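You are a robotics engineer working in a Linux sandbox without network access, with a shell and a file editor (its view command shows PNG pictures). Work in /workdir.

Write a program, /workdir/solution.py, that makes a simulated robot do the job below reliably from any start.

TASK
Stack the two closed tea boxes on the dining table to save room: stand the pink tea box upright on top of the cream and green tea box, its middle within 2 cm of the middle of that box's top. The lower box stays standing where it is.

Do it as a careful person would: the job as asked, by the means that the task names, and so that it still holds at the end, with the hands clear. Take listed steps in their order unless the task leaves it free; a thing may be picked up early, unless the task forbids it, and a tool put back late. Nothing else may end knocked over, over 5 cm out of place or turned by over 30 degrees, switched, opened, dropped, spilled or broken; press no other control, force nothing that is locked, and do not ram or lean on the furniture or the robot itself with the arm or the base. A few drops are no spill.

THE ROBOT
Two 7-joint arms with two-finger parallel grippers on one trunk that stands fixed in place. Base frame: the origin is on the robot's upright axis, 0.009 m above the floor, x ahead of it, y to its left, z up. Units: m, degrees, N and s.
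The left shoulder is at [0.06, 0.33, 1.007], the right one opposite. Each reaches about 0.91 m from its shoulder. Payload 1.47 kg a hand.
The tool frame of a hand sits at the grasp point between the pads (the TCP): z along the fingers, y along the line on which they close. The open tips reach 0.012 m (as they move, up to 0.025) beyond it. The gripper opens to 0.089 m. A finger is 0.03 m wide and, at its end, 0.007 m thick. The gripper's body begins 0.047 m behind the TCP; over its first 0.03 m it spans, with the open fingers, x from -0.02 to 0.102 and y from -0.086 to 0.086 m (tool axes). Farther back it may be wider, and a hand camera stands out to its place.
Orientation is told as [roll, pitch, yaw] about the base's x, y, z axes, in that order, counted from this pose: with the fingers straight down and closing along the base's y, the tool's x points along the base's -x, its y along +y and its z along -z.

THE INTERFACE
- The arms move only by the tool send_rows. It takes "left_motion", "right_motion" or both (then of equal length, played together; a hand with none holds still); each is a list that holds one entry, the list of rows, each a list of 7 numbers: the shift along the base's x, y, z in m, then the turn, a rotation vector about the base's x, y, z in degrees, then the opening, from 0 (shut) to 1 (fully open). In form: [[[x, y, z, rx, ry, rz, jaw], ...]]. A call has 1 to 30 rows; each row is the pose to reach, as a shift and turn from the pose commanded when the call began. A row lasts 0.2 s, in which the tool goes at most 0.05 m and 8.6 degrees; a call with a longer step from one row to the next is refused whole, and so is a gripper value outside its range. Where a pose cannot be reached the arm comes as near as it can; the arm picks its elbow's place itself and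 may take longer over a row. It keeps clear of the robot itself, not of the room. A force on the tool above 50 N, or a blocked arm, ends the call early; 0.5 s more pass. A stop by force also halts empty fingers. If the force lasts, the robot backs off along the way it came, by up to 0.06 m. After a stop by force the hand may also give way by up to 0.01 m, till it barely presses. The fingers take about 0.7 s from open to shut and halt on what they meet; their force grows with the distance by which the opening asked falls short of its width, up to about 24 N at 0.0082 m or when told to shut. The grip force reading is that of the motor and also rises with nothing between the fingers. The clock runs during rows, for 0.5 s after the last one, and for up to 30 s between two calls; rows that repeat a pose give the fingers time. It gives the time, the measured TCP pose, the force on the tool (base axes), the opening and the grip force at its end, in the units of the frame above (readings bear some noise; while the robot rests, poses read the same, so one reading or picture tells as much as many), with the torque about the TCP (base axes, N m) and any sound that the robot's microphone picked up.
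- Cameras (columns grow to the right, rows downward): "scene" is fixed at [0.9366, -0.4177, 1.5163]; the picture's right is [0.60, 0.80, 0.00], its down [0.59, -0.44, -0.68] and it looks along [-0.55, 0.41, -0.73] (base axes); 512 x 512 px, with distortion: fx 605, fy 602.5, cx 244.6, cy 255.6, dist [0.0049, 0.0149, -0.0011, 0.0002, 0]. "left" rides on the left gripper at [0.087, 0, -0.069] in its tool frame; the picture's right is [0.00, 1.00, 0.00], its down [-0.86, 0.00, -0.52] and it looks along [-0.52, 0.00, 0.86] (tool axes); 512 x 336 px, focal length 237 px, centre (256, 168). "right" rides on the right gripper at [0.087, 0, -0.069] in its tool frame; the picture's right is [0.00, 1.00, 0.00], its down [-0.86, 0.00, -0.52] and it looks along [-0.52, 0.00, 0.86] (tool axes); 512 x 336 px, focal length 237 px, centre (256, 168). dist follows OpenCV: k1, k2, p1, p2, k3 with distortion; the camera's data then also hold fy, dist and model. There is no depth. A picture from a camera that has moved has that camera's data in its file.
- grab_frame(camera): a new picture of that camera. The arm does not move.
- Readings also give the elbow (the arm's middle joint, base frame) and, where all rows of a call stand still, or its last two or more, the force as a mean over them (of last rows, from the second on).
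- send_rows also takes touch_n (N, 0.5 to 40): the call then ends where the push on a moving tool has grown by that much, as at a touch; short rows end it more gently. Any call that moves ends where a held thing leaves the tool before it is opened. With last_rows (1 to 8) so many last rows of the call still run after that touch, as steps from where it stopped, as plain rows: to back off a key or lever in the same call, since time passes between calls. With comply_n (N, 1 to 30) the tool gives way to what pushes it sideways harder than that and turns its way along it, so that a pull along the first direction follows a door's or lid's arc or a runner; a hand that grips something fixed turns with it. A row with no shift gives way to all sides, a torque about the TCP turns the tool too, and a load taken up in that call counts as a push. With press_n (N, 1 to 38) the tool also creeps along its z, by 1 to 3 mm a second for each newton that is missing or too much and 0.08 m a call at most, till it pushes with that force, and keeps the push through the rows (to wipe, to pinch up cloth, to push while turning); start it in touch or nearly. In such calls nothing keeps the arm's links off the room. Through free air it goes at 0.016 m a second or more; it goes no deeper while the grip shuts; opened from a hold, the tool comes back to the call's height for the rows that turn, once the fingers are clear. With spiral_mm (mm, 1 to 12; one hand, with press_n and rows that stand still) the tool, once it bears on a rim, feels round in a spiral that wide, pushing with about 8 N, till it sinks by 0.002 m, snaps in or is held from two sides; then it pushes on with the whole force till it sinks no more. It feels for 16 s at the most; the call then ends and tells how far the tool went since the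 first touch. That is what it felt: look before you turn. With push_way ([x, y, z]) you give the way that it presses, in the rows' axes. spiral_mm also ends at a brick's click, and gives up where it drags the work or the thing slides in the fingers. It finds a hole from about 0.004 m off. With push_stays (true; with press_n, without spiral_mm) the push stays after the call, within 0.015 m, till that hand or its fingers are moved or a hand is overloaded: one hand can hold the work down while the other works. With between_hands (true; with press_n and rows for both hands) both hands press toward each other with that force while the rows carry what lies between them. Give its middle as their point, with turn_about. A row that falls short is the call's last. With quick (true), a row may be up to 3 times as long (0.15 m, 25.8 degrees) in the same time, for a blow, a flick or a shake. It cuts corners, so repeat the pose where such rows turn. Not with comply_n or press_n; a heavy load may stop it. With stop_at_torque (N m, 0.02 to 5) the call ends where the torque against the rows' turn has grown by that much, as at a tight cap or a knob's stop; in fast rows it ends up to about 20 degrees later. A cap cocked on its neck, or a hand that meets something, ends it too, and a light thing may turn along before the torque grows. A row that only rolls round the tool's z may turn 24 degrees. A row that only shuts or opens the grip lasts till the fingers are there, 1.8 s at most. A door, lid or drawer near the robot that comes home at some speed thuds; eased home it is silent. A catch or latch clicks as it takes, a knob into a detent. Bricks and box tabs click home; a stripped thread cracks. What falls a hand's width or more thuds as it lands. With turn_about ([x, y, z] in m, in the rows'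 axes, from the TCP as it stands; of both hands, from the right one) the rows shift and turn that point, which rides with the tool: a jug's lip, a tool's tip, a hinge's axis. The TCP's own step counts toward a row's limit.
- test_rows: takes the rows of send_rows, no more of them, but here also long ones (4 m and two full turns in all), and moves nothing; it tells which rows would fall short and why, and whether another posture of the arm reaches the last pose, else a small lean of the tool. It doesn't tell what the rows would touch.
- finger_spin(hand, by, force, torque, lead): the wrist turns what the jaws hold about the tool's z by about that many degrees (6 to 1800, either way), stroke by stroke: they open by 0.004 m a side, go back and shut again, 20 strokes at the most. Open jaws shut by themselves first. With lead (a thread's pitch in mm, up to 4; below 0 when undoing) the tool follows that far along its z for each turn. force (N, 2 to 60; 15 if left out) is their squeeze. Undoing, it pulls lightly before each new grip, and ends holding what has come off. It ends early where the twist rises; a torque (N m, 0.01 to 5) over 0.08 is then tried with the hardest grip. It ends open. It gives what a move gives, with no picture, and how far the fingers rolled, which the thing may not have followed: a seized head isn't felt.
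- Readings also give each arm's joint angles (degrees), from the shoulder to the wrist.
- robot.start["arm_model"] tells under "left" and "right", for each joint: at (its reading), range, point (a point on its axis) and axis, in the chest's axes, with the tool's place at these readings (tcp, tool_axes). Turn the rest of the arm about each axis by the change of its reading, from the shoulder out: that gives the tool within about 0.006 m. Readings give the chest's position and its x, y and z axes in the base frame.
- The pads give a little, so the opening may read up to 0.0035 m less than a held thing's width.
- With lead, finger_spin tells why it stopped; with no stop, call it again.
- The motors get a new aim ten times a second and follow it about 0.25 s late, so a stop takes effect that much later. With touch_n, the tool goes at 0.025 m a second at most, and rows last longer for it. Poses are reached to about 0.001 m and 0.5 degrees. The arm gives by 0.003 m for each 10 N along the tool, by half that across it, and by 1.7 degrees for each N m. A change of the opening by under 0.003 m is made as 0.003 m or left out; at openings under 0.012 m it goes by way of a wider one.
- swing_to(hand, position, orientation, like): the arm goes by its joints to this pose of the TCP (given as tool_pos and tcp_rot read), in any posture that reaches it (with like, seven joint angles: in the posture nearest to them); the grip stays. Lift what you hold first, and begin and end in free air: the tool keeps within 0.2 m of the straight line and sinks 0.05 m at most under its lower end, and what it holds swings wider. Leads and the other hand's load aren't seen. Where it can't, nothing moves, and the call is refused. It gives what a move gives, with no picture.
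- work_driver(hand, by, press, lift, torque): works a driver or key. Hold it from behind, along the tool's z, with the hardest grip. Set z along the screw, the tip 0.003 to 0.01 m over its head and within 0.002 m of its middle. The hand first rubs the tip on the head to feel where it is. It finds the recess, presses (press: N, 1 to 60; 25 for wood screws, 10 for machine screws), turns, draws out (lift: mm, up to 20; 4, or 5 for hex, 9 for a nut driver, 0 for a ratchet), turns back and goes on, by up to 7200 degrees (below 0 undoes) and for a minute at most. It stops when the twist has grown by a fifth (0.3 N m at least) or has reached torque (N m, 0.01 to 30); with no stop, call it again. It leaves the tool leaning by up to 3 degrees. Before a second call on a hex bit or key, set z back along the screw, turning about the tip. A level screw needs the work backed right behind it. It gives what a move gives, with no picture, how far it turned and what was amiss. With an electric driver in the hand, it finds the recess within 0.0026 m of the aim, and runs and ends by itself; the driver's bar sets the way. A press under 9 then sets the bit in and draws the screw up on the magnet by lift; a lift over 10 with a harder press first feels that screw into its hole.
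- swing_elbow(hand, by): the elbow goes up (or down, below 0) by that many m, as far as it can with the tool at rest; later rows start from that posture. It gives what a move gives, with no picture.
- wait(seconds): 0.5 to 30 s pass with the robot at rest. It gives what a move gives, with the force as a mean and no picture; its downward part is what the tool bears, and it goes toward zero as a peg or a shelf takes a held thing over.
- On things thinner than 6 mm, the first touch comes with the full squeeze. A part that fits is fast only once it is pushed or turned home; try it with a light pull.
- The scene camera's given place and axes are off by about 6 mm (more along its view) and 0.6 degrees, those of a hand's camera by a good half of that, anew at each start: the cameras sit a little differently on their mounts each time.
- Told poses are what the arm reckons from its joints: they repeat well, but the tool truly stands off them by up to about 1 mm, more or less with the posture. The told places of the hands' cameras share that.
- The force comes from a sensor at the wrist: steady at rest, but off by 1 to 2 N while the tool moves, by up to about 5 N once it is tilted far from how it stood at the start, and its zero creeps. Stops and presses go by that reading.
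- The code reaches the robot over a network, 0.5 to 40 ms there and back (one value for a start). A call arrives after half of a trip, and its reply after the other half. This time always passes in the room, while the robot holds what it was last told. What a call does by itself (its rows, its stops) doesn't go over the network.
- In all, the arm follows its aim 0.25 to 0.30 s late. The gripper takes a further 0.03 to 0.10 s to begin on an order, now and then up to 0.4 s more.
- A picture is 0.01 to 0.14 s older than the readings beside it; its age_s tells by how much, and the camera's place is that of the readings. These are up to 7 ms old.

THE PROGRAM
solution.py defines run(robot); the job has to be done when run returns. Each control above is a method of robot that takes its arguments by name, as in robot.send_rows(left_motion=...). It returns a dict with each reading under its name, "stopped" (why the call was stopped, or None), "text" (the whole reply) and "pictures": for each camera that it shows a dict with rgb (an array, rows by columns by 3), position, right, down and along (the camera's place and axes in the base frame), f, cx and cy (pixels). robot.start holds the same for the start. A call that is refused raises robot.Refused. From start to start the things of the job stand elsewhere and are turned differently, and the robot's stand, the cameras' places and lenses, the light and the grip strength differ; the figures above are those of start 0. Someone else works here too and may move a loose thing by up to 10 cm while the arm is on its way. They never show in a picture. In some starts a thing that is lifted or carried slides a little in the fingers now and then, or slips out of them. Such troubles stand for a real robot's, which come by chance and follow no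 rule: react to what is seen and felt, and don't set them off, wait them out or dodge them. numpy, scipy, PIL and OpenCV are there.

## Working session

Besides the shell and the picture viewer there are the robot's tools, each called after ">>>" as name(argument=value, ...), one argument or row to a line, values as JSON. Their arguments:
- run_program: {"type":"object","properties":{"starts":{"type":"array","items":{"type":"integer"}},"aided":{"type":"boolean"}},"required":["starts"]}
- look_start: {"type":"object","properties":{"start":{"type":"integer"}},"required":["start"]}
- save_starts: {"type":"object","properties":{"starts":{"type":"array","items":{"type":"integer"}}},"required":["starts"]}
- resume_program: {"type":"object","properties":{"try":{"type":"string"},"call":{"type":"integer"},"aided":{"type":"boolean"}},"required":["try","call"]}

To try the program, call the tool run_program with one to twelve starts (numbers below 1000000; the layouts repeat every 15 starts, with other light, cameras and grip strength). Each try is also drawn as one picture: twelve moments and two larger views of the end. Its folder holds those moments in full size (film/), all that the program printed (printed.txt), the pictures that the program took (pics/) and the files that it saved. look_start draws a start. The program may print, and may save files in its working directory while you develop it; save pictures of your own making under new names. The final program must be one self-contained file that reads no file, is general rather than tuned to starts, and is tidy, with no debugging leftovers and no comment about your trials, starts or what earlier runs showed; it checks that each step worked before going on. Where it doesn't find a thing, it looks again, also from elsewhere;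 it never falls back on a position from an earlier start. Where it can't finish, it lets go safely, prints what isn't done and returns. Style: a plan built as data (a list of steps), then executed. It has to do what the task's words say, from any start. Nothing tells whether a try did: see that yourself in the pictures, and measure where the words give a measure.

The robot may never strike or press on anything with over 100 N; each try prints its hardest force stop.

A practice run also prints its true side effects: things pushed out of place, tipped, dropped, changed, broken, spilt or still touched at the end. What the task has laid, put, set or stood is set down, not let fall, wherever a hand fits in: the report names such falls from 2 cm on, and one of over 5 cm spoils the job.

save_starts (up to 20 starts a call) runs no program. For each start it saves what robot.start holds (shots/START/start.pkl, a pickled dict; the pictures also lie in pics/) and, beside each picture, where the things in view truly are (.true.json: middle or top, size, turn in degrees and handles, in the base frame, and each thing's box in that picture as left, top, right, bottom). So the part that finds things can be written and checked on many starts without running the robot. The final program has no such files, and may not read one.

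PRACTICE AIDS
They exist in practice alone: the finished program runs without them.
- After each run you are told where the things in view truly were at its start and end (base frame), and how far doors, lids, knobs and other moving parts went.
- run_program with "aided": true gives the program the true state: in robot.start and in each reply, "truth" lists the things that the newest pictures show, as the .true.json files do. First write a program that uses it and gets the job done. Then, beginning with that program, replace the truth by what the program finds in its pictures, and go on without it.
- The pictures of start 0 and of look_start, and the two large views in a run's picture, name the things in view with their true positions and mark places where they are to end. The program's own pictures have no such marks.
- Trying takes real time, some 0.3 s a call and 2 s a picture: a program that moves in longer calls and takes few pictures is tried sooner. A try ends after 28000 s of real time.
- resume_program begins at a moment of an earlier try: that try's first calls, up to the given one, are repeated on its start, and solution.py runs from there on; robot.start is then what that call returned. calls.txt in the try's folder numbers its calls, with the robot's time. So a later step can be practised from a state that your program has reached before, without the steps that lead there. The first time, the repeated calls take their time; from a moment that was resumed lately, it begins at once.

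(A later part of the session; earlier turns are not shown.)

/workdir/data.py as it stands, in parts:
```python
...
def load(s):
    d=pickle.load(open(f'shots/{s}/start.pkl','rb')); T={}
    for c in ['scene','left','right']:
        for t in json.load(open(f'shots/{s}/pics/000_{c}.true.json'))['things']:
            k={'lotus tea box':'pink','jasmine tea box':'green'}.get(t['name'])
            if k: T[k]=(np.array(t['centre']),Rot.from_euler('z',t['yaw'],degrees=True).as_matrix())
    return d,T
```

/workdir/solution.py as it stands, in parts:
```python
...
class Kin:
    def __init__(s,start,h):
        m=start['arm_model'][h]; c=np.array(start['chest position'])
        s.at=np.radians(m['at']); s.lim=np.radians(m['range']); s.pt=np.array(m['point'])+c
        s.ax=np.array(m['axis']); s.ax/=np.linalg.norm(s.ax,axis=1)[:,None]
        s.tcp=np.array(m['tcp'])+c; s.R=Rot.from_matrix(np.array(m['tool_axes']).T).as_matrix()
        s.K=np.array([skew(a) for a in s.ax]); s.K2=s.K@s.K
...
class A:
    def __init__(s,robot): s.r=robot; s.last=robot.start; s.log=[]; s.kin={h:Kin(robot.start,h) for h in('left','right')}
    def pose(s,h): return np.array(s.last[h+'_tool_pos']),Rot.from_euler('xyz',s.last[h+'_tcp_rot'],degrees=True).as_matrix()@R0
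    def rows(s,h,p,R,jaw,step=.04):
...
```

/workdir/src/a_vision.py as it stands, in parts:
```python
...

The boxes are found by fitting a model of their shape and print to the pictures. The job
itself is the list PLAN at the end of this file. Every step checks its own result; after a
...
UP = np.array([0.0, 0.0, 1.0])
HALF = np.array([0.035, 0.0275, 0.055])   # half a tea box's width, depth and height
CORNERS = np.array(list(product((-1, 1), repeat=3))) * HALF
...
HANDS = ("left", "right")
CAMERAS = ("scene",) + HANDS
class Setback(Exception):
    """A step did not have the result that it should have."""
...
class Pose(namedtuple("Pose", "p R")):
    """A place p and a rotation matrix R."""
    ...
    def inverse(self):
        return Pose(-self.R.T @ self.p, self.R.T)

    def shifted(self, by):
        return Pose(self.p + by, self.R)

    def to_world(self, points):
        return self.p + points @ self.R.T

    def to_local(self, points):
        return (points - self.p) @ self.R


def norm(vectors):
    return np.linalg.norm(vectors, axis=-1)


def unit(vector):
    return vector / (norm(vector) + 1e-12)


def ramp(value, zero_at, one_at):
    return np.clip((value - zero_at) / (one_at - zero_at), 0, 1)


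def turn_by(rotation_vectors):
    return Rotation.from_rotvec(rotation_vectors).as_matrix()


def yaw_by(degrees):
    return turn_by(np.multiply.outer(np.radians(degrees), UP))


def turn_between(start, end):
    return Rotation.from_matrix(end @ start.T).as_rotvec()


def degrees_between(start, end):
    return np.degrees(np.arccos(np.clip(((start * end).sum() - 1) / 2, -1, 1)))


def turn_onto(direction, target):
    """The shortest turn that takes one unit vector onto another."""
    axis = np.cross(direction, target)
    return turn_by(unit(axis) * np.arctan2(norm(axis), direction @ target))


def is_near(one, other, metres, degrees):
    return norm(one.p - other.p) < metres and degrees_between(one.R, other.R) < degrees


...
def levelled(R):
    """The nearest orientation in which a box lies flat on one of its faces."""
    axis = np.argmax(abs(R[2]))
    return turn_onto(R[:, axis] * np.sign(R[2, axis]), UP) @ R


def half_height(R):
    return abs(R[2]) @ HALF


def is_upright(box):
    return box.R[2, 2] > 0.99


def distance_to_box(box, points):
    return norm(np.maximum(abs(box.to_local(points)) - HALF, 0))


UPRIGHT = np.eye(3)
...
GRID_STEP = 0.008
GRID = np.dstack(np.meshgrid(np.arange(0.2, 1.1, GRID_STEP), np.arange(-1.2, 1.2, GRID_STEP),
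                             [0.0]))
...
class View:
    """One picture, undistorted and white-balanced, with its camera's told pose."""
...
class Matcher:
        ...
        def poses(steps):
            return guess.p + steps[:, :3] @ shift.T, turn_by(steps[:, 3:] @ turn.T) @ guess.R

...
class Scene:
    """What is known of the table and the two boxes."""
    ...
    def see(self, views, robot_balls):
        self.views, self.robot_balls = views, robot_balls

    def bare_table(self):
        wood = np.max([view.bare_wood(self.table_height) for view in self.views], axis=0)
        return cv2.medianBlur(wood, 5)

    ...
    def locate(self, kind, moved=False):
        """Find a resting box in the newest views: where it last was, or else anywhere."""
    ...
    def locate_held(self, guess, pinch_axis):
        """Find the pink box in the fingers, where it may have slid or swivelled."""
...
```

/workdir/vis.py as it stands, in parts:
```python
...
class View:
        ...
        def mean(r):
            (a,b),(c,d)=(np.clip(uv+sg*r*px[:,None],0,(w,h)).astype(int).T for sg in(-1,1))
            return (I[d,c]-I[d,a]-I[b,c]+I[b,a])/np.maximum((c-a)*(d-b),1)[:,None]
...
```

```bash
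cd /workdir && cat > src/b_motion.py <<'E'


# ---------------------------------------------------------------- the arms

FINGERS_DOWN = np.diag([-1.0, 1.0, -1.0])
FULL_OPENING = 0.089
CAMERA_PLACE, CAMERA_AXIS = np.array([0.087, 0, -0.069]), unit(np.array([-0.52, 0, 0.86]))
FINGER_BALLS = 16


@lru_cache(maxsize=None)
def hand_balls(opening):
    """The hand as balls (x, y, z, radius) in its tool frame, the fingers first."""
    fingers = [(x, side * (opening / 2 + radius), z, radius)
               for side in (-1, 1) for x in (-0.009, 0.009)
               for z, radius in ((0.014, 0.006), (0, 0.007), (-0.016, 0.009), (-0.034, 0.012))]
    knuckles = [(0, y, -0.067, 0.02) for y in np.linspace(-0.066, 0.066, 7)]
    camera = [(x, 0, -0.072, 0.026) for x in (0.03, 0.055, 0.078)]
    body = [(0, y, z, 0.042) for y in (-0.025, 0.025) for z in (-0.105, -0.14)]
    wrist = [(0, 0, z, 0.05) for z in (-0.18, -0.22, -0.26)]
    return np.array(fingers + knuckles + camera + body + wrist)


class Kinematics:
    """One arm's joints, from the model that the robot tells."""

    def __init__(self, start, side):
        model = start["arm_model"][side]
        chest = Pose(np.array(start["chest position"]), np.array(start["chest axes"]).T)
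        self.at = np.radians(model["at"])
        self.limits = np.radians(np.array(model["range"]) + (6, -6)).T
        self.points = chest.to_world(np.array(model["point"]))
        self.axes = np.array([unit(chest.R @ axis) for axis in model["axis"]])
        self.tool = chest @ Pose(np.array(model["tcp"]), np.array(model["tool_axes"]).T)
        self.shoulder, elbow, wrist = self.points[[1, 3, 5]]
        self.length = norm(elbow - self.shoulder) + norm(wrist - elbow)
        wrist = self.tool.to_local(wrist)
        self.wrist_aside, self.wrist_behind = norm(wrist[:2]), -wrist[2]

    def spare_reach(self, pose):
        shoulder = pose.to_local(self.shoulder)
        return self.length - np.hypot(norm(shoulder[:2]) - self.wrist_aside,
                                      shoulder[2] + self.wrist_behind)

    def forward(self, joints):
        """The tool's pose, and each joint's place and axis."""
        link, points, axes = Pose(np.zeros(3), np.eye(3)), [], []
        turns = turn_by(self.axes * (joints - self.at)[:, None])
        for point, axis, turn in zip(self.points, self.axes, turns):
            points.append(link.to_world(point))
            axes.append(link.R @ axis)
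            link = link @ Pose(point - turn @ point, turn)
        return link @ self.tool, np.array(points), np.array(axes)

    def solve(self, goal, joints):
        for _ in range(60):
            pose, points, axes = self.forward(joints)
            error = np.r_[goal.p - pose.p, 0.3 * turn_between(pose.R, goal.R)]
            if norm(error) < 0.001:
                return joints
            jacobian = np.hstack([np.cross(axes, pose.p - points), 0.3 * axes]).T
            step = jacobian.T @ np.linalg.solve(jacobian @ jacobian.T + 4e-4 * np.eye(6), error)
            joints = np.clip(joints + step * min(1, 0.3 / abs(step).max()), *self.limits)
        return None

    def posture(self, poses):
        """Elbow-up joint angles for the first pose, from which the others follow; or None."""
        way = poses[0].p - self.shoulder
        joints = np.radians([0, 25, 0, 110, 0, 60, 0])
        joints[0] = np.arctan2(way[1], way[0]) * self.axes[0, 2]
        pose, _, axes = self.forward(joints)
        aimed = turn_onto(poses[0].R[:, 2], pose.R[:, 2]) @ poses[0].R
        joints[6] = np.clip(turn_between(pose.R, aimed) @ axes[6], -2.6, 2.6)
        postures = []
        for pose in poses:
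            joints = self.solve(pose, joints)
            if joints is None:
                return None
            postures.append(joints)
        return postures[0]


class Arm:
    """One arm's controls. Both arms share the newest readings."""

    def __init__(self, robot, side, readings):
        self.robot, self.side, self.readings = robot, side, readings
        self.kinematics = Kinematics(robot.start, side)
        self.opening = FULL_OPENING

    def reading(self, name):
        return np.array(self.readings[f"{self.side}_{name}"])

    @property
    def pose(self):
        turn = Rotation.from_euler("xyz", self.reading("tcp_rot"), degrees=True)
        return Pose(self.reading("tool_pos"), turn.as_matrix() @ FINGERS_DOWN)

    def balls(self):
        """The hand and the forearm as balls in the base frame."""
        hand = hand_balls(self.opening)
        joints = self.kinematics.forward(np.radians(self.reading("joint angles")))[1]
        forearm = np.linspace(joints[3], joints[5], 8)
        return np.vstack([np.column_stack([self.pose.to_world(hand[:, :3]), hand[:, 3]]),
                          np.column_stack([forearm, np.full(len(forearm), 0.045)])])

    def _row(self, shift, turn):
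        return [*shift.tolist(), *np.degrees(turn).tolist(), float(self.opening / FULL_OPENING)]

    def _send(self, rows, **options):
        reply = self.robot.send_rows(**{f"{self.side}_motion": [rows]}, **options)
        self.readings.update(reply)
        return not reply["stopped"]

    def move(self, goal, step=0.04, **options):
        """Go straight to a pose, by step m a row; True if nothing stopped the hand short of it."""
        for _ in range(4):
            shift, turn = goal.p - self.pose.p, turn_between(self.pose.R, goal.R)
            count = int(max(norm(shift) / step, np.degrees(norm(turn)) / 7)) + 1
            rows = [self._row(shift * k / count, turn * k / count) for k in range(1, count + 1)]
            if not self._send(rows[:30], **options):
                return False
            if count <= 30:
                break
        return is_near(self.pose, goal, 0.005, 2.5)

    def set_opening(self, opening):
        self.opening = opening
        self._send([self._row(np.zeros(3), np.zeros(3))] * 2)

    def wait(self, seconds):
        self.readings.update(self.robot.wait(seconds=seconds))

    def can_follow(self, poses):
        here = self.pose
        rows = [self._row(pose.p - here.p, turn_between(here.R, pose.R)) for pose in poses]
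        return "would fall short" not in self.robot.test_rows(**{f"{self.side}_motion": [rows]})["text"]

    def swing(self, goal, onward=()):
        """Go to a pose by the joints, into a posture that suits the poses onward."""
        posture = self.kinematics.posture([goal, *onward])
        if posture is None:
            return False
        angles = Rotation.from_matrix(goal.R @ FINGERS_DOWN).as_euler("xyz", degrees=True)
        try:
            self.readings.update(self.robot.swing_to(
                hand=self.side, position=goal.p.tolist(), orientation=angles.tolist(),
                like=np.degrees(posture).tolist()))
        except self.robot.Refused:
            return self.can_follow([goal]) and self.move(goal)
        return is_near(self.pose, goal, 0.01, 4)


# ---------------------------------------------------------------- grasps

HEADROOM = 0.04    # under the carried box, over the green one
SQUEEZE = 0.005    # by so much the fingers are asked to go under the carton's width

Grasp = namedtuple("Grasp", "tool width cost")   # tool: the hand's pose in the box's frame
Choice = namedtuple("Choice", "arm grasp goal")  # goal: where the box is to be set down


def all_grasps():
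    """Pinches near the lid: across either width, from over the lid round to from the side."""
    for axis, sense, lean in product((1, 0), (1, -1), range(-100, 101, 10)):
        y = sense * np.eye(3)[axis]
        sin, cos = np.sin(np.radians(lean)), np.cos(np.radians(lean))
        z = sin * np.cross(UP, y) - cos * UP
        pinch = (HALF[2] - 0.027) * UP
        stand_off = max(0.009, ((pinch - CORNERS) @ z).max() - 0.035)
        cost = (0.9 if axis == 0 else 0) + ((lean - 25) / 50) ** 2 * (1 if lean > 0 else 0.3) + (lean <= 0) * 0.5
        tool = Pose(pinch - stand_off * z, np.column_stack([np.cross(y, z), y, z]))
        yield Grasp(tool, 2 * HALF[axis], cost)


GRASPS = list(all_grasps())


def lowest_point(tool):
    balls = hand_balls(FULL_OPENING)
    return (tool.to_world(balls[:, :3])[:, 2] - balls[:, 3]).min()


def drawn_back(tool, rise):
    """A pose on the way out of a grasp: upward and a little backward."""
    return tool.shifted(rise * UP - min(0.3 * rise, 0.03) * tool.R[:, 2] * (1, 1, 0))


class Planner:
    """Chooses hand, grasp and resting pose so that all is within reach and clear of things."""

    def __init__(self, scene, arms):
        self.scene, self.arms = scene, arms
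        self.blocked = []

    def strain(self, arm, tool):
        """How awkward it is to open the hand at this pose; infinite where it can't be."""
        spare = min(arm.kinematics.spare_reach(tool.shifted(rise * UP)) for rise in (0, HEADROOM))
        if not 0.006 < spare < 0.42:
            return np.inf
        balls = hand_balls(FULL_OPENING)
        points, radii = tool.to_world(balls[:, :3]), balls[:, 3]
        heights = points[:, 2] - radii - self.scene.table_height
        body_height = heights[FINGER_BALLS:].min()
        gap = (distance_to_box(self.scene.boxes["green"], points) - radii).min()
        if heights.min() < 0.006 or body_height < 0.025 or gap < 0.004:
            return np.inf
        to_shoulder = tool.to_local(arm.kinematics.shoulder)
        twist = abs(np.degrees(np.arctan2(to_shoulder[1], -to_shoulder[0])))
        failures = sum(side == arm.side and is_near(tool, pose, 0.03, 15) for side, pose in self.blocked)
        return (2 * ramp(spare, 0.07, 0) ** 2 + 3 * ramp(gap, 0.025, 0) + ramp(twist, 90, 180)
                + 2 * ramp(body_height, 0.1, 0.02) + 2 * failures)

    def over(self, tool, goal):
        """The tool's pose with the box lifted from its goal to carrying height."""
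        lowest = max(self.scene.table_height + 2 * HALF[2], goal.p[2] - half_height(goal.R))
        return tool.shifted((lowest + HEADROOM + HALF[2] - goal.p[2]) * UP)

    def hover(self, tool):
        """A pose above a grasp, high enough to swing to and from."""
        tops = [box.p[2] + half_height(box.R) for box in self.scene.boxes.values()]
        return drawn_back(tool, max(0, max(tops) + 0.075 - lowest_point(tool)))

    def stacked_poses(self):
        """Poses on the green box with their costs: flush edges are preferred."""
        green = self.scene.boxes["green"]
        return [(0 if yaw % 180 == 0 else 0.4, Pose(green.p + 2 * HALF * UP, yaw_by(yaw) @ green.R))
                for yaw in range(0, 360, 15)]

    def free_spots(self):
        """Places on the table, some way apart, with bare wood all round."""
        room = cv2.distanceTransform(self.scene.bare_table(), cv2.DIST_L2, 5) * GRID_STEP
        spots = GRID[::5, ::5][room[::5, ::5] > 0.07] + self.scene.table_height * UP
        return spots[norm((spots - self.scene.boxes["green"].p)[:, :2]) > 0.13]

    def table_poses(self, spots, box):
        """Poses on the table with their costs: upright, or else resting as the box does."""
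        rests = [(0, UPRIGHT)] + ([] if is_upright(box) else [(1, levelled(box.R))])
        return [(cost + 3 * norm((spot - box.p)[:2]),
                 Pose(spot + half_height(rest) * UP, yaw_by(yaw) @ rest))
                for spot in spots for cost, rest in rests for yaw in range(0, 360, 30)]

    def ranked_goals(self, arm, grasp, goals, start):
        """The goals at which this grasp can let go, with their costs, the easiest first."""
        costs = [(cost + self.strain(arm, goal @ grasp.tool) + degrees_between(start.R, goal.R) / 200,
                  goal) for cost, goal in goals]
        return sorted((c for c in costs if c[0] < np.inf), key=lambda c: c[0])

    def has_posture(self, arm, grasp, box):
        tool = box @ grasp.tool
        return arm.kinematics.posture([self.over(tool, box), tool]) is not None

    def best_goal(self, arm, grasp, goals):
        ranked = self.ranked_goals(arm, grasp, goals, self.scene.boxes["pink"])
        return next((goal for _, goal in ranked if self.has_posture(arm, grasp, goal)), None)

    def choices(self, start, goals):
        """The ways to take the box from a pose to one of the goals, the easiest first."""
        ways = []
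        for arm, grasp in product(self.arms, GRASPS):
            taking = grasp.cost + self.strain(arm, start @ grasp.tool)
            if taking < np.inf:
                ways += [(taking + cost, Choice(arm, grasp, goal))
                         for cost, goal in self.ranked_goals(arm, grasp, goals, start)[:4]]
        for _, (arm, grasp, goal) in sorted(ways, key=lambda way: way[0])[:120]:
            if self.has_posture(arm, grasp, start) and self.has_posture(arm, grasp, goal):
                yield Choice(arm, grasp, goal)

    def straight_to_stack(self, start):
        return next(self.choices(start, self.stacked_poses()), None)

    def by_way_of_table(self, start):
        """A move to another pose on the table, from which a new grasp does reach the stack."""
        spots = sorted(self.free_spots(), key=lambda spot: spot[0])[:3]
        spots.append(np.r_[start.p[:2], self.scene.table_height])
        green, tried = self.scene.boxes["green"], []
        spots = [spot for spot in spots if norm((spot - green.p)[:2]) > 0.12]
        for choice in self.choices(start, self.table_poses(spots, start)):
            if len(tried) < 15 and not any(choice.goal is goal for goal in tried):
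                tried.append(choice.goal)
                if self.straight_to_stack(choice.goal):
                    return choice
        return None


def looking_at(place, target):
    """A tool pose at a place, whose camera shows the target clear of the fingers."""
    way = unit(target - place - FINGERS_DOWN @ CAMERA_PLACE)
    bearing = np.degrees(np.arctan2(way[1], way[0]))
    level = yaw_by(bearing) @ FINGERS_DOWN
    return Pose(place, turn_onto(level @ CAMERA_AXIS, unit(way + 0.1 * UP)) @ level)


# ---------------------------------------------------------------- the job

class Job:
    """The steps of the job and what they share."""

    def __init__(self, robot):
        self.robot = robot
        readings = dict(robot.start)
        self.arms = [Arm(robot, side, readings) for side in HANDS]
        self.scene = Scene()
        self.planner = Planner(self.scene, self.arms)
        self.arm = self.grasp = self.goal = self.taken_from = None
        self.stacking = self.holding = False

    @property
    def pink(self):
        return self.scene.boxes["pink"]

    @property
    def green(self):
        return self.scene.boxes["green"]

    @property
    def free_arm(self):
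        return next(arm for arm in self.arms if arm is not self.arm)

    # Looking

    def take_pictures(self, cameras=CAMERAS):
        views = [View(camera, self.robot.grab_frame(camera=camera)["pictures"][camera])
                 for camera in cameras]
        self.scene.see(views, np.vstack([arm.balls() for arm in self.arms]))

    def other_viewpoints(self):
        """Move a free hand to one new viewpoint after another, and yield at each."""
        table = GRID[self.scene.bare_table() > 0]
        if not len(table):
            table = GRID[norm(GRID) > 0.6]
        target = table[np.argsort(norm(table))[:1500]].mean(0) + self.scene.table_height * UP
        for aside, forward, height in ((0, 0.3, 1.2), (0.12, 0.38, 1.12), (-0.08, 0.3, 1.1)):
            for arm in [self.free_arm] if self.holding else self.arms:
                x, y, _ = arm.kinematics.shoulder
                place = np.array([x + forward, y + aside * np.sign(y), height])
                self.withdraw(arm)
                if arm.swing(looking_at(place, target)):
                    yield

    def find(self, kind, moved=False):
        """Locate a resting box in the newest pictures, or failing that from elsewhere."""
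        if self.scene.locate(kind, moved):
            return
        for _ in self.other_viewpoints():
            self.take_pictures()
            if self.scene.locate(kind, moved):
                return
        raise Setback(f"the {kind} box is not to be seen")

    def look_at_table(self, moved=False):
        self.take_pictures()
        self.find("green")
        self.find("pink", moved)

    def grip_holds(self):
        return (abs(self.arm.reading("gripper_width") - self.grasp.width) < 0.008
                and self.arm.reading("gripper_width") > self.arm.opening + 0.001)

    def check_grip(self):
        if not self.grip_holds():
            raise Setback("the pink box is not in the fingers")

    def look_while_holding(self):
        """See how the pink box now sits in the fingers and where the green one stands."""
        self.check_grip()
        self.take_pictures()
        tool = self.arm.pose
        if not self.scene.locate_held(tool @ self.grasp.tool.inverse(), tool.R[:, 1]):
            raise Setback("the pink box is not to be seen in the fingers")
        self.grasp = self.grasp._replace(tool=self.pink.inverse() @ tool)
        self.find("green")

    def stack_error(self):
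        """From the middle of the green box's top to the middle of the pink box's foot."""
        return self.pink.to_world(-HALF * UP) - self.green.to_world(HALF * UP)

    def is_stacked(self):
        error = self.stack_error()
        return is_upright(self.pink) and norm(error[:2]) < 0.013 and abs(error[2]) < 0.015

    # Moving

    def withdraw(self, arm):
        """Raise an open hand into free air."""
        if self.scene.boxes:
            goal = self.planner.hover(arm.pose)
            while arm.kinematics.spare_reach(goal) < 0.01:
                goal = goal.shifted(0.005 * unit(arm.kinematics.shoulder - goal.p))
            if goal.p[2] > arm.pose.p[2] + 0.01:
                arm.move(goal, step=0.02)

    def feel_down(self, gap):
        """Lower the held box, thought to be gap m up, until it bears on something."""
        start = self.arm.pose
        bottom, last_stop = start.shifted(-(gap + 0.015) * UP), np.inf
        for _ in range(6):
            if self.arm.move(bottom, step=0.002, touch_n=2.5) or not self.grip_holds():
                return False
            height = self.arm.pose.p[2]
            if last_stop - height < 0.003 or abs(start.p[2] - gap - height) < 0.004:
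                return True
            last_stop = height
        return False

    def carry_to(self, goal):
        """Take the held box to carrying height over a goal."""
        tool = goal @ self.grasp.tool
        above = self.planner.over(tool, goal)
        if self.arm.can_follow([above, tool]):
            arrived = self.arm.move(above, step=0.025)
        else:
            arrived = (self.arm.move(drawn_back(self.arm.pose, 0.06), step=0.025)
                       and self.arm.swing(drawn_back(above, 0.06), [above, tool])
                       and self.arm.move(above, step=0.025))
        self.check_grip()
        return arrived

    def goal_on_green(self):
        """The planned goal where the green box now stands, or another yaw if need be."""
        same = Pose(self.green.p + 2 * HALF * UP, self.goal.R)
        if is_near(same, self.goal, 0.01, 1) and self.planner.strain(self.arm, same @ self.grasp.tool) < np.inf:
            return same
        goal = self.planner.best_goal(self.arm, self.grasp, self.planner.stacked_poses())
        if goal is None:
            raise Setback("the green box can't be reached with this grasp")
        return goal

    # Steps

    def find_boxes(self):
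        self.look_at_table()

    def choose_grasp(self):
        choice = self.planner.straight_to_stack(self.pink)
        self.stacking = choice is not None
        choice = choice or self.planner.by_way_of_table(self.pink)
        if choice is None:
            raise Setback("no grasp reaches both boxes")
        self.arm, self.grasp, self.goal = choice

    def post_watcher(self):
        """Put the free hand out of the way, where its camera shows both boxes from the side."""
        watcher = self.free_arm
        side = np.sign(watcher.kinematics.shoulder[1])
        busy = [self.arm.kinematics.shoulder, self.arm.pose.p, self.pink.p, self.goal.p]
        busy += [(box @ self.grasp.tool).to_world(-0.2 * UP) for box in (self.pink, self.goal)]
        y = side * min(max(side * place[1] for place in busy) + 0.32, 0.6)
        place = np.array([0.35, y, self.scene.table_height + 0.37])
        post = looking_at(place, (self.pink.p + 2 * self.green.p) / 3 + HALF * UP)
        if not is_near(watcher.pose, post, 0.06, 15):
            self.withdraw(watcher)
            if not watcher.swing(post):
                watcher.move(Pose(place, watcher.pose.R))
        if side * (y - watcher.pose.p[1]) > 0.12:
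            raise Setback("the free hand is still in the way")

    def hover_over_pink(self):
        tool = self.pink @ self.grasp.tool
        onward = [tool, self.planner.over(tool, self.pink)]
        if not (self.arm.swing(self.planner.hover(tool), onward) and self.arm.can_follow(onward)):
            self.planner.blocked.append((self.arm.side, tool))
            raise Setback("the arm does not get to the chosen grasp")

    def look_closely(self):
        pink, green = self.pink, self.green
        self.look_at_table()
        if not (is_near(pink, self.pink, 0.02, 8) and is_near(green, self.green, 0.02, 180.1)):
            raise Setback("a box is not where it was seen before")

    def reach_round_pink(self):
        tool = self.pink @ self.grasp.tool
        rise = self.scene.table_height + 2 * HALF[2] + 0.015 - lowest_point(tool)
        if not (self.arm.move(drawn_back(tool, max(rise, 0.06)), step=0.025)
                and self.arm.move(tool, step=0.005, touch_n=4)):
            self.planner.blocked.append((self.arm.side, tool))
            raise Setback("the hand was stopped on its way down")
        expected = self.pink
        self.take_pictures()
        if not (self.scene.locate("pink") and is_near(expected, self.pink, 0.01, 6)):
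            raise Setback("the pink box is not between the fingers")
        if not is_near(expected, self.pink, 0.002, 1.5):
            self.arm.move(self.pink @ self.grasp.tool, step=0.004, touch_n=4)

    def grip(self):
        self.taken_from, self.holding = self.pink, True
        self.arm.set_opening(self.grasp.width + 0.006)
        self.arm.set_opening(self.grasp.width - SQUEEZE)
        self.check_grip()

    def lift(self):
        lifted = self.arm.move(self.planner.over(self.arm.pose, self.pink), step=0.02)
        self.look_while_holding()
        if not lifted:
            raise Setback("the hand did not get up to carrying height")
        short = self.green.p[2] + HALF[2] + HEADROOM - (self.pink.p[2] - half_height(self.pink.R))
        if short > 0.01:
            self.arm.move(drawn_back(self.arm.pose, short), step=0.02)
            self.check_grip()

    def carry(self):
        """Bring the box over its goal, and correct until the pictures show it there."""
        for _ in range(6):
            if self.stacking:
                self.goal = self.goal_on_green()
            if not self.carry_to(self.goal):
                self.planner.blocked.append((self.arm.side, self.goal @ self.grasp.tool))
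                raise Setback("the hand did not get over the goal")
            self.look_while_holding()
            error = self.stack_error() if self.stacking else self.pink.p - self.goal.p
            if norm(error[:2]) < 0.006 and degrees_between(self.pink.R, self.goal.R) < 4:
                return
        raise Setback("the pink box does not stay over its goal")

    def set_down(self):
        for _ in range(4):
            if self.stacking:
                self.goal = Pose(self.green.p + 2 * HALF * UP, self.goal.R)
            near = (self.goal @ self.grasp.tool).shifted(0.012 * UP)
            self.arm.move(near, step=0.004, touch_n=3)
            bears = self.feel_down(self.arm.pose.p[2] - near.p[2] + 0.012)
            self.look_while_holding()
            error = self.stack_error() if self.stacking else self.pink.p - self.goal.p
            if (bears and norm(error[:2]) < 0.008 and abs(error[2]) < 0.01
                    and degrees_between(self.pink.R, levelled(self.pink.R)) < 6):
                return
            self.arm.move(self.arm.pose.shifted((HEADROOM - min(error[2], 0)) * UP), step=0.015)
            self.carry()
        raise Setback("the pink box does not come to rest at its goal")

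    def let_go(self):
        self.arm.set_opening(self.grasp.width + 0.006)
        self.arm.set_opening(FULL_OPENING)
        self.holding = False
        self.withdraw(self.arm)
        if distance_to_box(self.pink, self.arm.pose.p) < 0.04:
            raise Setback("the hand is not clear of the pink box")

    def check_stack(self):
        self.arm.wait(1.0)
        self.look_at_table(moved=True)
        if not self.is_stacked():
            raise Setback("the pink box does not stand on the middle of the green one")

    # After a setback

    def put_back(self):
        """Set the held box down on the table: where it was taken, or on another free spot."""
        held = self.arm.pose @ self.grasp.tool.inverse()
        if held.p[2] < self.green.p[2] + 2 * HALF[2] + HEADROOM / 2:
            self.arm.move(self.planner.over(self.arm.pose, held), step=0.02)
        goals = self.planner.table_poses(self.planner.free_spots(), self.taken_from)
        if norm((self.taken_from.p - self.green.p)[:2]) > 0.1:
            goals.append((0, self.taken_from))
        goal = self.planner.best_goal(self.arm, self.grasp, goals)
        if goal and self.carry_to(goal):
            self.arm.move((goal @ self.grasp.tool).shifted(0.02 * UP), step=0.005, touch_n=3)
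        held = self.arm.pose @ self.grasp.tool.inverse()
        self.feel_down(held.p[2] - half_height(held.R) - self.scene.table_height)

    def let_go_safely(self):
        if self.holding:
            if self.grip_holds():
                attempt(Step("put the pink box back on the table", Job.put_back), self)
            self.arm.set_opening(FULL_OPENING)
            self.holding = False
        if self.arm:
            self.withdraw(self.arm)


Step = namedtuple("Step", "name action")

SURVEY = Step("find both tea boxes", Job.find_boxes)
PLAN = [
    Step("choose hand and grasp", Job.choose_grasp),
    Step("post the free hand to watch", Job.post_watcher),
    Step("hover over the pink box", Job.hover_over_pink),
    Step("look at both boxes from near by", Job.look_closely),
    Step("reach round the pink box", Job.reach_round_pink),
    Step("grip the pink box", Job.grip),
    Step("lift the pink box", Job.lift),
    Step("carry the pink box over its goal", Job.carry),
    Step("set the pink box down", Job.set_down),
    Step("let go and clear the hand", Job.let_go),
    Step("check the stack", Job.check_stack),
]
RECOVERY = Step("let go safely", Job.let_go_safely)
ROUNDS = 8


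def attempt(step, job):
    try:
        step.action(job)
    except (Setback, job.robot.Refused) as trouble:
        print(f"Could not {step.name}: {trouble}.")
        return False
    return True


def run(robot):
    job = Job(robot)
    for _ in range(ROUNDS):
        if attempt(SURVEY, job) and (job.is_stacked() or all(attempt(step, job) for step in PLAN)):
            print(f"Done: the pink box stands on the green one, "
                  f"{1000 * norm(job.stack_error()[:2]):.0f} mm from the middle of its top.")
            return
        attempt(RECOVERY, job)
    print("Not done: the pink tea box does not stand on the middle of the cream and green one.")
E
cat > src/z_debug.py <<'E'


import time as _time
np.set_printoptions(precision=4, suppress=True, linewidth=160)
def _fmt(b): return f"{b.p} rpy {Rotation.from_matrix(b.R).as_euler('xyz', degrees=True).round(1)}"
_attempt = attempt
def attempt(step, job):
    t = _time.process_time(); ok = _attempt(step, job); a = job.arm
    print(f"[{job.arms[0].readings['clock']}] {step.name} ok={ok} cpu={_time.process_time()-t:.1f}",
          (a.side, _fmt(a.pose), 'w', float(a.reading('gripper_width')), float(a.reading('gripper_force')), a.reading('wrist_force').tolist()) if a else '')
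    if step.action is Job.choose_grasp and ok:
        print('   grasp', job.grasp.width, 'lean', round(np.degrees(np.arctan2(job.grasp.tool.R[2, 0], -job.grasp.tool.R[2, 2]))), 'goal', _fmt(job.goal), job.stacking)
    return ok
_upd = Scene._update
def _u(s, k, f, m):
    _upd(s, k, f, m); print('     saw', k, _fmt(s.boxes[k]), [(x.view.camera[0], round(float(x.score), 2)) for x in f])
Scene._update = _u
_send = Arm._send
def _s(s, rows, **o):
    ok = _send(s, rows, **o); r = s.readings
    extra = [l for l in r['text'].split('\n') if not l.startswith(('left_', 'right_', 'chest', 'clock')) and 'allow a turn' not in l]
    if extra: print('     !', r['clock'], s.pose.p, s.reading('wrist_force'), [e[:130] for e in extra])
    return ok
Arm._send = _s
E
cat > build.sh <<'E'
cd /workdir; cat src/a_vision.py src/b_motion.py "$@" > solution.py
E
sh build.sh src/z_debug.py
cat > t6.py <<'E'
import time
from solution import *; from data import load
for s in range(15):
    d,T=load(s)
    class R: start=d
    j=Job(R); j.scene.boxes={k:Pose(*v) for k,v in T.items()}; j.scene.table_height=T['green'][0][2]-.055
    t=time.time(); c=j.planner.straight_to_stack(j.pink)
    if not c: print(s,None); continue
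    a,g,goal=c; k=a.kinematics; tool=j.pink@g.tool
    q=k.posture([j.planner.hover(tool),tool,j.planner.over(tool,j.pink),j.planner.over(goal@g.tool,goal),goal@g.tool])
    print(s,a.side,g.width,round(np.degrees(np.arctan2(g.tool.R[2,0],-g.tool.R[2,2]))),'spare',round(k.spare_reach(tool),3),round(k.spare_reach(goal@g.tool),3),'strain',round(j.planner.strain(a,tool),2),round(j.planner.strain(a,goal@g.tool),2),'turn',round(degrees_between(goal.R,j.pink.R)),round(degrees_between(goal.R,j.green.R)),np.degrees(q).round() if q is not None else None,round(time.time()-t,1))
E
python3 t6.py
```

```text
0 right 0.055 30 spare 0.159 0.076 strain 0.0 0.0 turn 54 90 [ 34.  21.  -6.  98. -31.  63. 103.] 0.1
1 left 0.055 50 spare 0.161 0.049 strain 0.0 0.27 turn 18 0 [   3.   24.   15.  103.   59.   44. -103.] 0.1
2 left 0.055 60 spare 0.058 0.073 strain 0.11 0.0 turn 21 180 [ 64.  49. -36.  80. -45.   6.  78.] 0.0
3 left 0.055 40 spare 0.22 0.063 strain 0.0 0.08 turn 42 180 [ 32.  13. -13. 122. -31.   7.  39.] 0.1
4 right 0.055 30 spare 0.064 0.228 strain 0.02 0.0 turn 40 0 [  4.  40.   6.  74.  18.  42. -45.] 0.0
5 right 0.07 20 spare 0.033 0.106 strain 1.18 0.0 turn 4 60 [ 25.  49.   4.  52.  11.  64. -44.] 0.0
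6 right 0.055 30 spare 0.227 0.096 strain 0.0 0.0 turn 9 75 [ 13.   8.   6. 117.  36.  42. -79.] 0.1
7 left 0.055 20 spare 0.246 0.171 strain 0.0 0.0 turn 78 0 [  1.   4.  -3. 120. -24.  52.  85.] 0.1
8 left 0.055 20 spare 0.231 0.111 strain 0.0 0.0 turn 6 0 [ 34.   6.   2. 120.  10.  36. -25.] 0.1
9 right 0.055 30 spare 0.019 0.074 strain 1.37 0.01 turn 31 0 [24. 52. -3. 54. -8. 45. 20.] 0.0
10 right 0.055 40 spare 0.185 0.084 strain 0.0 0.0 turn 16 0 [  12.   18.   10.  107.   47.   52. -101.] 0.1
11 right 0.055 30 spare 0.128 0.071 strain 0.0 0.03 turn 78 60 [ 23.  26.  -6.  88. -30.  69. 103.] 0.1
12 right 0.055 40 spare 0.286 0.085 strain 0.0 0.0 turn 19 0 [ 19.   1.   6. 132.  59.  18. -76.] 0.1
13 left 0.055 20 spare 0.164 0.138 strain 0.0 0.0 turn 77 180 [ 30.  18.  -5. 100. -21.  57.  80.] 0.1
14 left 0.055 30 spare 0.101 0.073 strain 0.0 0.02 turn 105 180 [ 24.  32.  -7.  84. -27.  48.  68.] 0.1
```

>>> run_program(
  starts=[0,1,2,5],
)

```text
start 0: the program crashed; ended at 23 s after 20 calls; force stops 0; side effects: lotus box is still touched; picture: runs/006_start0/film.png
truly, at the start (base frame, m): lotus tea box middle [0.618, -0.166, 0.786], turned 120.0 degrees; jasmine tea box middle [0.761, -0.08, 0.786], turned -96.0 degrees
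truly, at the end (base frame, m): lotus tea box middle [0.62, -0.166, 0.938], turned 121.0 degrees; jasmine tea box middle [0.761, -0.08, 0.786], turned -96.0 degrees; tissue packet middle [0.809, -0.263, 0.751], turned -51.0 degrees; chilli salt jar lid middle [0.931, -0.098, 0.815], turned -141.0 degrees; chilli salt jar middle [0.931, -0.098, 0.775], turned -141.0 degrees; celadon tea cup middle [0.961, -0.228, 0.754], turned -141.0 degrees
 free hand to watch ok=True cpu=0.0 ('right', '[ 0.3684 -0.2801  1.1157] rpy [180.   0. 180.]', 'w', 0.0888, 0.1, [-0.2, 0.3, 0.0])
[13.5] hover over the pink box ok=True cpu=0.0 ('right', '[ 0.6114 -0.1493  0.9377] rpy [180.  -30.  -60.3]', 'w', 0.0888, 0.1, [0.1, -0.1, -0.1])
     saw green [ 0.762  -0.0803  0.7837] rpy [  0.    0.  -95.9] [('s', 0.79), ('l', 0.79), ('r', 0.82)]
     saw pink [ 0.6196 -0.1661  0.7832] rpy [  0.    0.  120.4] [('s', 0.85), ('l', 0.79), ('r', 0.89)]
[13.5] look at both boxes from near by ok=True cpu=0.3 ('right', '[ 0.6114 -0.1493  0.9377] rpy [180.  -30.  -60.3]', 'w', 0.0888, 0.1, [0.1, -0.1, -0.1])
     saw pink [ 0.6201 -0.1662  0.7824] rpy [  0.    0.  120.5] [('s', 0.72), ('l', 0.77), ('r', 0.7)]
[18.2] reach round the pink box ok=True cpu=0.2 ('right', '[ 0.6175 -0.1616  0.8181] rpy [179.9 -30.1 -59.5]', 'w', 0.0888, 0.1, [0.0, -0.3, -0.1])
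[21.0] grip the pink box ok=True cpu=0.0 ('right', '[ 0.6178 -0.1611  0.8187] rpy [179.9 -30.1 -59.5]', 'w', 0.0532, 6.7, [0.1, 0.2, 0.7])
Traceback (most recent call last):
  File "solution.py", line 1140, in run
    if attempt(SURVEY, job) and (job.is_stacked() or all(attempt(step, job) for step in PLAN)):
                                                     ~~~^^^^^^^^^^^^^^^^^^^^^^^^^^^^^^^^^^^^^
  File "solution.py", line 1140, in <genexpr>
    if attempt(SURVEY, job) and (job.is_stacked() or all(attempt(step, job) for step in PLAN)):
                                                         ~~~~~~~^^^^^^^^^^^
  File "solution.py", line 1153, in attempt
    t = _time.process_time(); ok = _attempt(step, job); a = job.arm
                                   ~~~~~~~~^^^^^^^^^^^
  File "solution.py", line 1130, in attempt
    step.action(job)
    ~~~~~~~~~~~^^^^^
  File "solution.py", line 1030, in lift
    self.look_while_holding()
    ~~~~~~~~~~~~~~~~~~~~~~~^^
  File "solution.py", line 906, in look_while_holding
    if not self.scene.locate_held(tool @ self.grasp.tool.inverse(), tool.R[:, 1]):
           ~~~~~~~~~~~~~~~~~~~~~~^^^^^^^^^^^^^^^^^^^^^^^^^^^^^^^^^^^^^^^^^^^^^^^^
  File "solution.py", line 536, in locate_held
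    self._update("pink", found, moved=True)
    ~~~~~~~~~~~~^^^^^^^^^^^^^^^^^^^^^^^^^^^
TypeError: _u() got an unexpected keyword argument 'moved'

start 1: the program crashed; ended at 20 s after 20 calls; force stops 0; side effects: lotus box is still touched; picture: runs/006_start1/film.png
truly, at the start (base frame, m): lotus tea box middle [0.644, 0.012, 0.796], turned 102.0 degrees; jasmine tea box middle [0.799, 0.001, 0.796], turned 120.0 degrees
truly, at the end (base frame, m): lotus tea box middle [0.644, 0.011, 0.945], turned 103.0 degrees; jasmine tea box middle [0.799, 0.001, 0.796], turned 120.0 degrees; chilli salt jar lid middle [0.905, 0.016, 0.824], turned -135.0 degrees; tissue packet middle [0.799, -0.161, 0.761], turned -45.0 degrees; chilli salt jar middle [0.905, 0.016, 0.785], turned -135.0 degrees; celadon tea cup middle [0.947, -0.112, 0.763], turned -135.0 degrees; celadon tea cup middle [0.997, -0.062, 0.763], turned -135.0 degrees
120.8] True
[7.9] post the free hand to watch ok=True cpu=0.0 ('left', '[0.3447 0.186  1.1428] rpy [180.    0.  179.9]', 'w', 0.0889, 0.1, [-0.1, 0.0, 0.0])
[10.2] hover over the pink box ok=True cpu=0.0 ('left', '[0.6374 0.0428 0.9432] rpy [179.5 -60.  -76.7]', 'w', 0.0889, 0.0, [0.1, 0.0, -0.1])
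     saw green [0.8009 0.0007 0.7939] rpy [  0.    0.  120.9] [('s', 0.75), ('l', 0.81), ('r', 0.74)]
     saw pink [0.6446 0.0119 0.7939] rpy [  0.    0.  102.4] [('s', 0.76), ('l', 0.93), ('r', 0.82)]
[10.2] look at both boxes from near by ok=True cpu=0.4 ('left', '[0.6374 0.0428 0.9432] rpy [179.5 -60.  -76.7]', 'w', 0.0889, 0.0, [0.1, 0.0, -0.1])
     saw pink [0.6445 0.0121 0.7941] rpy [  0.    0.  102.4] [('s', 0.68), ('l', 0.94), ('r', 0.75)]
[15.0] reach round the pink box ok=True cpu=0.2 ('left', '[0.6426 0.0197 0.8253] rpy [179.9 -60.  -77.6]', 'w', 0.0889, 0.1, [0.1, -0.3, -0.1])
[17.6] grip the pink box ok=True cpu=0.0 ('left', '[0.6428 0.0204 0.8257] rpy [179.9 -59.9 -77.1]', 'w', 0.0528, 6.1, [0.2, -0.3, 0.2])
Traceback (most recent call last):
  File "solution.py", line 1140, in run
    if attempt(SURVEY, job) and (job.is_stacked() or all(attempt(step, job) for step in PLAN)):
                                                     ~~~^^^^^^^^^^^^^^^^^^^^^^^^^^^^^^^^^^^^^
  File "solution.py", line 1140, in <genexpr>
    if attempt(SURVEY, job) and (job.is_stacked() or all(attempt(step, job) for step in PLAN)):
                                                         ~~~~~~~^^^^^^^^^^^
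  File "solution.py", line 1153, in attempt
    t = _time.process_time(); ok = _attempt(step, job); a = job.arm
                                   ~~~~~~~~^^^^^^^^^^^
  File "solution.py", line 1130, in attempt
    step.action(job)
    ~~~~~~~~~~~^^^^^
  File "solution.py", line 1030, in lift
    self.look_while_holding()
    ~~~~~~~~~~~~~~~~~~~~~~~^^
  File "solution.py", line 906, in look_while_holding
    if not self.scene.locate_held(tool @ self.grasp.tool.inverse(), tool.R[:, 1]):
           ~~~~~~~~~~~~~~~~~~~~~~^^^^^^^^^^^^^^^^^^^^^^^^^^^^^^^^^^^^^^^^^^^^^^^^
  File "solution.py", line 536, in locate_held
    self._update("pink", found, moved=True)
    ~~~~~~~~~~~~^^^^^^^^^^^^^^^^^^^^^^^^^^^
TypeError: _u() got an unexpected keyword argument 'moved'

start 2: the program crashed; ended at 22 s after 20 calls; force stops 0; side effects: lotus box is still touched; picture: runs/006_start2/film.png
truly, at the start (base frame, m): lotus tea box middle [0.714, -0.185, 0.802], turned -16.0 degrees; jasmine tea box middle [0.832, 0.023, 0.802], turned 143.0 degrees
truly, at the end (base frame, m): lotus tea box middle [0.714, -0.187, 0.95], turned -17.0 degrees; jasmine tea box middle [0.832, 0.023, 0.802], turned 143.0 degrees; chilli salt jar lid middle [0.918, -0.167, 0.831], turned -142.0 degrees; tissue packet middle [0.791, -0.33, 0.767], turned -52.0 degrees; chilli salt jar middle [0.918, -0.167, 0.791], turned -142.0 degrees; celadon tea cup middle [0.944, -0.299, 0.77], turned -142.0 degrees; toothpick box middle [0.851, -0.423, 0.782], turned -122.0 degrees; celadon tea cup middle [0.999, -0.255, 0.77], turned -142.0 degrees; celadon tea cup middle [0.987, -0.354, 0.77], turned -142.0 degrees; celadon tea cup middle [1.043, -0.31, 0.77], turned -142.0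 degrees
 free hand to watch ok=True cpu=0.0 ('left', '[0.3798 0.0958 1.1815] rpy [180.   0. 180.]', 'w', 0.0888, 0.1, [0.0, -0.1, -0.1])
[12.0] hover over the pink box ok=True cpu=0.0 ('left', '[ 0.6847 -0.1771  0.9448] rpy [-179.6  -60.1  -16.8]', 'w', 0.0888, 0.0, [-2.4, 2.6, 1.3])
     saw green [0.8355 0.0225 0.7973] rpy [  0.    0.  142.3] [('s', 0.87), ('l', 0.86), ('r', 0.68)]
     saw pink [ 0.715  -0.1871  0.7992] rpy [  0.    0.  -16.4] [('s', 0.84), ('l', 0.94), ('r', 0.8)]
[12.0] look at both boxes from near by ok=True cpu=0.3 ('left', '[ 0.6847 -0.1771  0.9448] rpy [-179.6  -60.1  -16.8]', 'w', 0.0888, 0.0, [-2.4, 2.6, 1.3])
     saw pink [ 0.7149 -0.187   0.7996] rpy [  0.    0.  -16.5] [('s', 0.78), ('l', 0.92), ('r', 0.76)]
[16.8] reach round the pink box ok=True cpu=0.2 ('left', '[ 0.7076 -0.1852  0.8322] rpy [-179.7  -60.   -16.7]', 'w', 0.0888, 0.0, [-2.5, 2.2, 1.0])
[20.1] grip the pink box ok=True cpu=0.0 ('left', '[ 0.7074 -0.1853  0.8323] rpy [-179.7  -60.1  -16.7]', 'w', 0.0531, 7.8, [-2.2, 1.7, 3.4])
Traceback (most recent call last):
  File "solution.py", line 1140, in run
    if attempt(SURVEY, job) and (job.is_stacked() or all(attempt(step, job) for step in PLAN)):
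                                                     ~~~^^^^^^^^^^^^^^^^^^^^^^^^^^^^^^^^^^^^^
  File "solution.py", line 1140, in <genexpr>
    if attempt(SURVEY, job) and (job.is_stacked() or all(attempt(step, job) for step in PLAN)):
                                                         ~~~~~~~^^^^^^^^^^^
  File "solution.py", line 1153, in attempt
    t = _time.process_time(); ok = _attempt(step, job); a = job.arm
                                   ~~~~~~~~^^^^^^^^^^^
  File "solution.py", line 1130, in attempt
    step.action(job)
    ~~~~~~~~~~~^^^^^
  File "solution.py", line 1030, in lift
    self.look_while_holding()
    ~~~~~~~~~~~~~~~~~~~~~~~^^
  File "solution.py", line 906, in look_while_holding
    if not self.scene.locate_held(tool @ self.grasp.tool.inverse(), tool.R[:, 1]):
           ~~~~~~~~~~~~~~~~~~~~~~^^^^^^^^^^^^^^^^^^^^^^^^^^^^^^^^^^^^^^^^^^^^^^^^
  File "solution.py", line 536, in locate_held
    self._update("pink", found, moved=True)
    ~~~~~~~~~~~~^^^^^^^^^^^^^^^^^^^^^^^^^^^
TypeError: _u() got an unexpected keyword argument 'moved'

start 5: the program crashed; ended at 46 s after 55 calls; force stops 0; side effects: lotus box is still touched; picture: runs/006_start5/film.png
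truly, at the start (base frame, m): lotus tea box middle [0.708, 0.06, 0.805], turned 157.0 degrees; jasmine tea box middle [0.634, -0.014, 0.805], turned -139.0 degrees
truly, at the end (base frame, m): lotus tea box middle [0.712, 0.062, 0.955], turned 156.0 degrees; jasmine tea box middle [0.634, -0.014, 0.805], turned -139.0 degrees; chilli salt jar lid middle [0.913, -0.016, 0.833], turned -136.0 degrees; chilli salt jar middle [0.913, -0.016, 0.794], turned -136.0 degrees; tissue packet middle [0.805, -0.191, 0.77], turned -46.0 degrees; celadon tea cup middle [0.954, -0.144, 0.772], turned -136.0 degrees; celadon tea cup middle [1.004, -0.095, 0.772], turned -136.0 degrees; wiping cloth middle [0.967, 0.256, 0.753], its own corners [[0.942, 0.398, 0.753], [0.828, 0.237, 0.753], [0.989, 0.121, 0.753], [1.103, 0.282, 0.753]], 100% lying open; celadon tea cup middle [1.003, -0.194, 0.772], turned -136.0 degrees
 the free hand to watch ok=True cpu=0.0 ('right', '[0.7082 0.0542 0.9551] rpy [-179.9  -19.9   66.6]', 'w', 0.0887, 0.0, [0.3, 0.3, 0.0])
[35.6] hover over the pink box ok=True cpu=0.0 ('right', '[0.7055 0.0482 0.9543] rpy [-179.9  -19.9   66.1]', 'w', 0.0887, 0.0, [-0.3, 0.2, -0.2])
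     saw green [ 0.6356 -0.0134  0.802 ] rpy [   0.     0.  -139.6] [('s', 0.7), ('l', 0.71), ('r', 0.77)]
     saw pink [0.7114 0.0605 0.8018] rpy [  0.    0.  156.2] [('s', 0.87), ('l', 0.8), ('r', 0.91)]
[35.6] look at both boxes from near by ok=True cpu=0.3 ('right', '[0.7055 0.0482 0.9543] rpy [-179.9  -19.9   66.1]', 'w', 0.0887, 0.0, [-0.3, 0.2, -0.2])
     saw pink [0.7115 0.0606 0.8016] rpy [  0.    0.  156.9] [('s', 0.68), ('l', 0.73), ('r', 0.67)]
[40.4] reach round the pink box ok=True cpu=0.2 ('right', '[0.7102 0.0586 0.839 ] rpy [179.9 -20.2  66.2]', 'w', 0.0887, 0.2, [-0.3, -0.1, -0.3])
[43.4] grip the pink box ok=True cpu=0.0 ('right', '[0.7104 0.0585 0.8392] rpy [-179.8  -19.8   66. ]', 'w', 0.0673, 8.6, [0.2, 0.2, 2.0])
Traceback (most recent call last):
  File "solution.py", line 1140, in run
    if attempt(SURVEY, job) and (job.is_stacked() or all(attempt(step, job) for step in PLAN)):
                                                     ~~~^^^^^^^^^^^^^^^^^^^^^^^^^^^^^^^^^^^^^
  File "solution.py", line 1140, in <genexpr>
    if attempt(SURVEY, job) and (job.is_stacked() or all(attempt(step, job) for step in PLAN)):
                                                         ~~~~~~~^^^^^^^^^^^
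  File "solution.py", line 1153, in attempt
    t = _time.process_time(); ok = _attempt(step, job); a = job.arm
                                   ~~~~~~~~^^^^^^^^^^^
  File "solution.py", line 1130, in attempt
    step.action(job)
    ~~~~~~~~~~~^^^^^
  File "solution.py", line 1030, in lift
    self.look_while_holding()
    ~~~~~~~~~~~~~~~~~~~~~~~^^
  File "solution.py", line 906, in look_while_holding
    if not self.scene.locate_held(tool @ self.grasp.tool.inverse(), tool.R[:, 1]):
           ~~~~~~~~~~~~~~~~~~~~~~^^^^^^^^^^^^^^^^^^^^^^^^^^^^^^^^^^^^^^^^^^^^^^^^
  File "solution.py", line 536, in locate_held
    self._update("pink", found, moved=True)
    ~~~~~~~~~~~~^^^^^^^^^^^^^^^^^^^^^^^^^^^
TypeError: _u() got an unexpected keyword argument 'moved'
```

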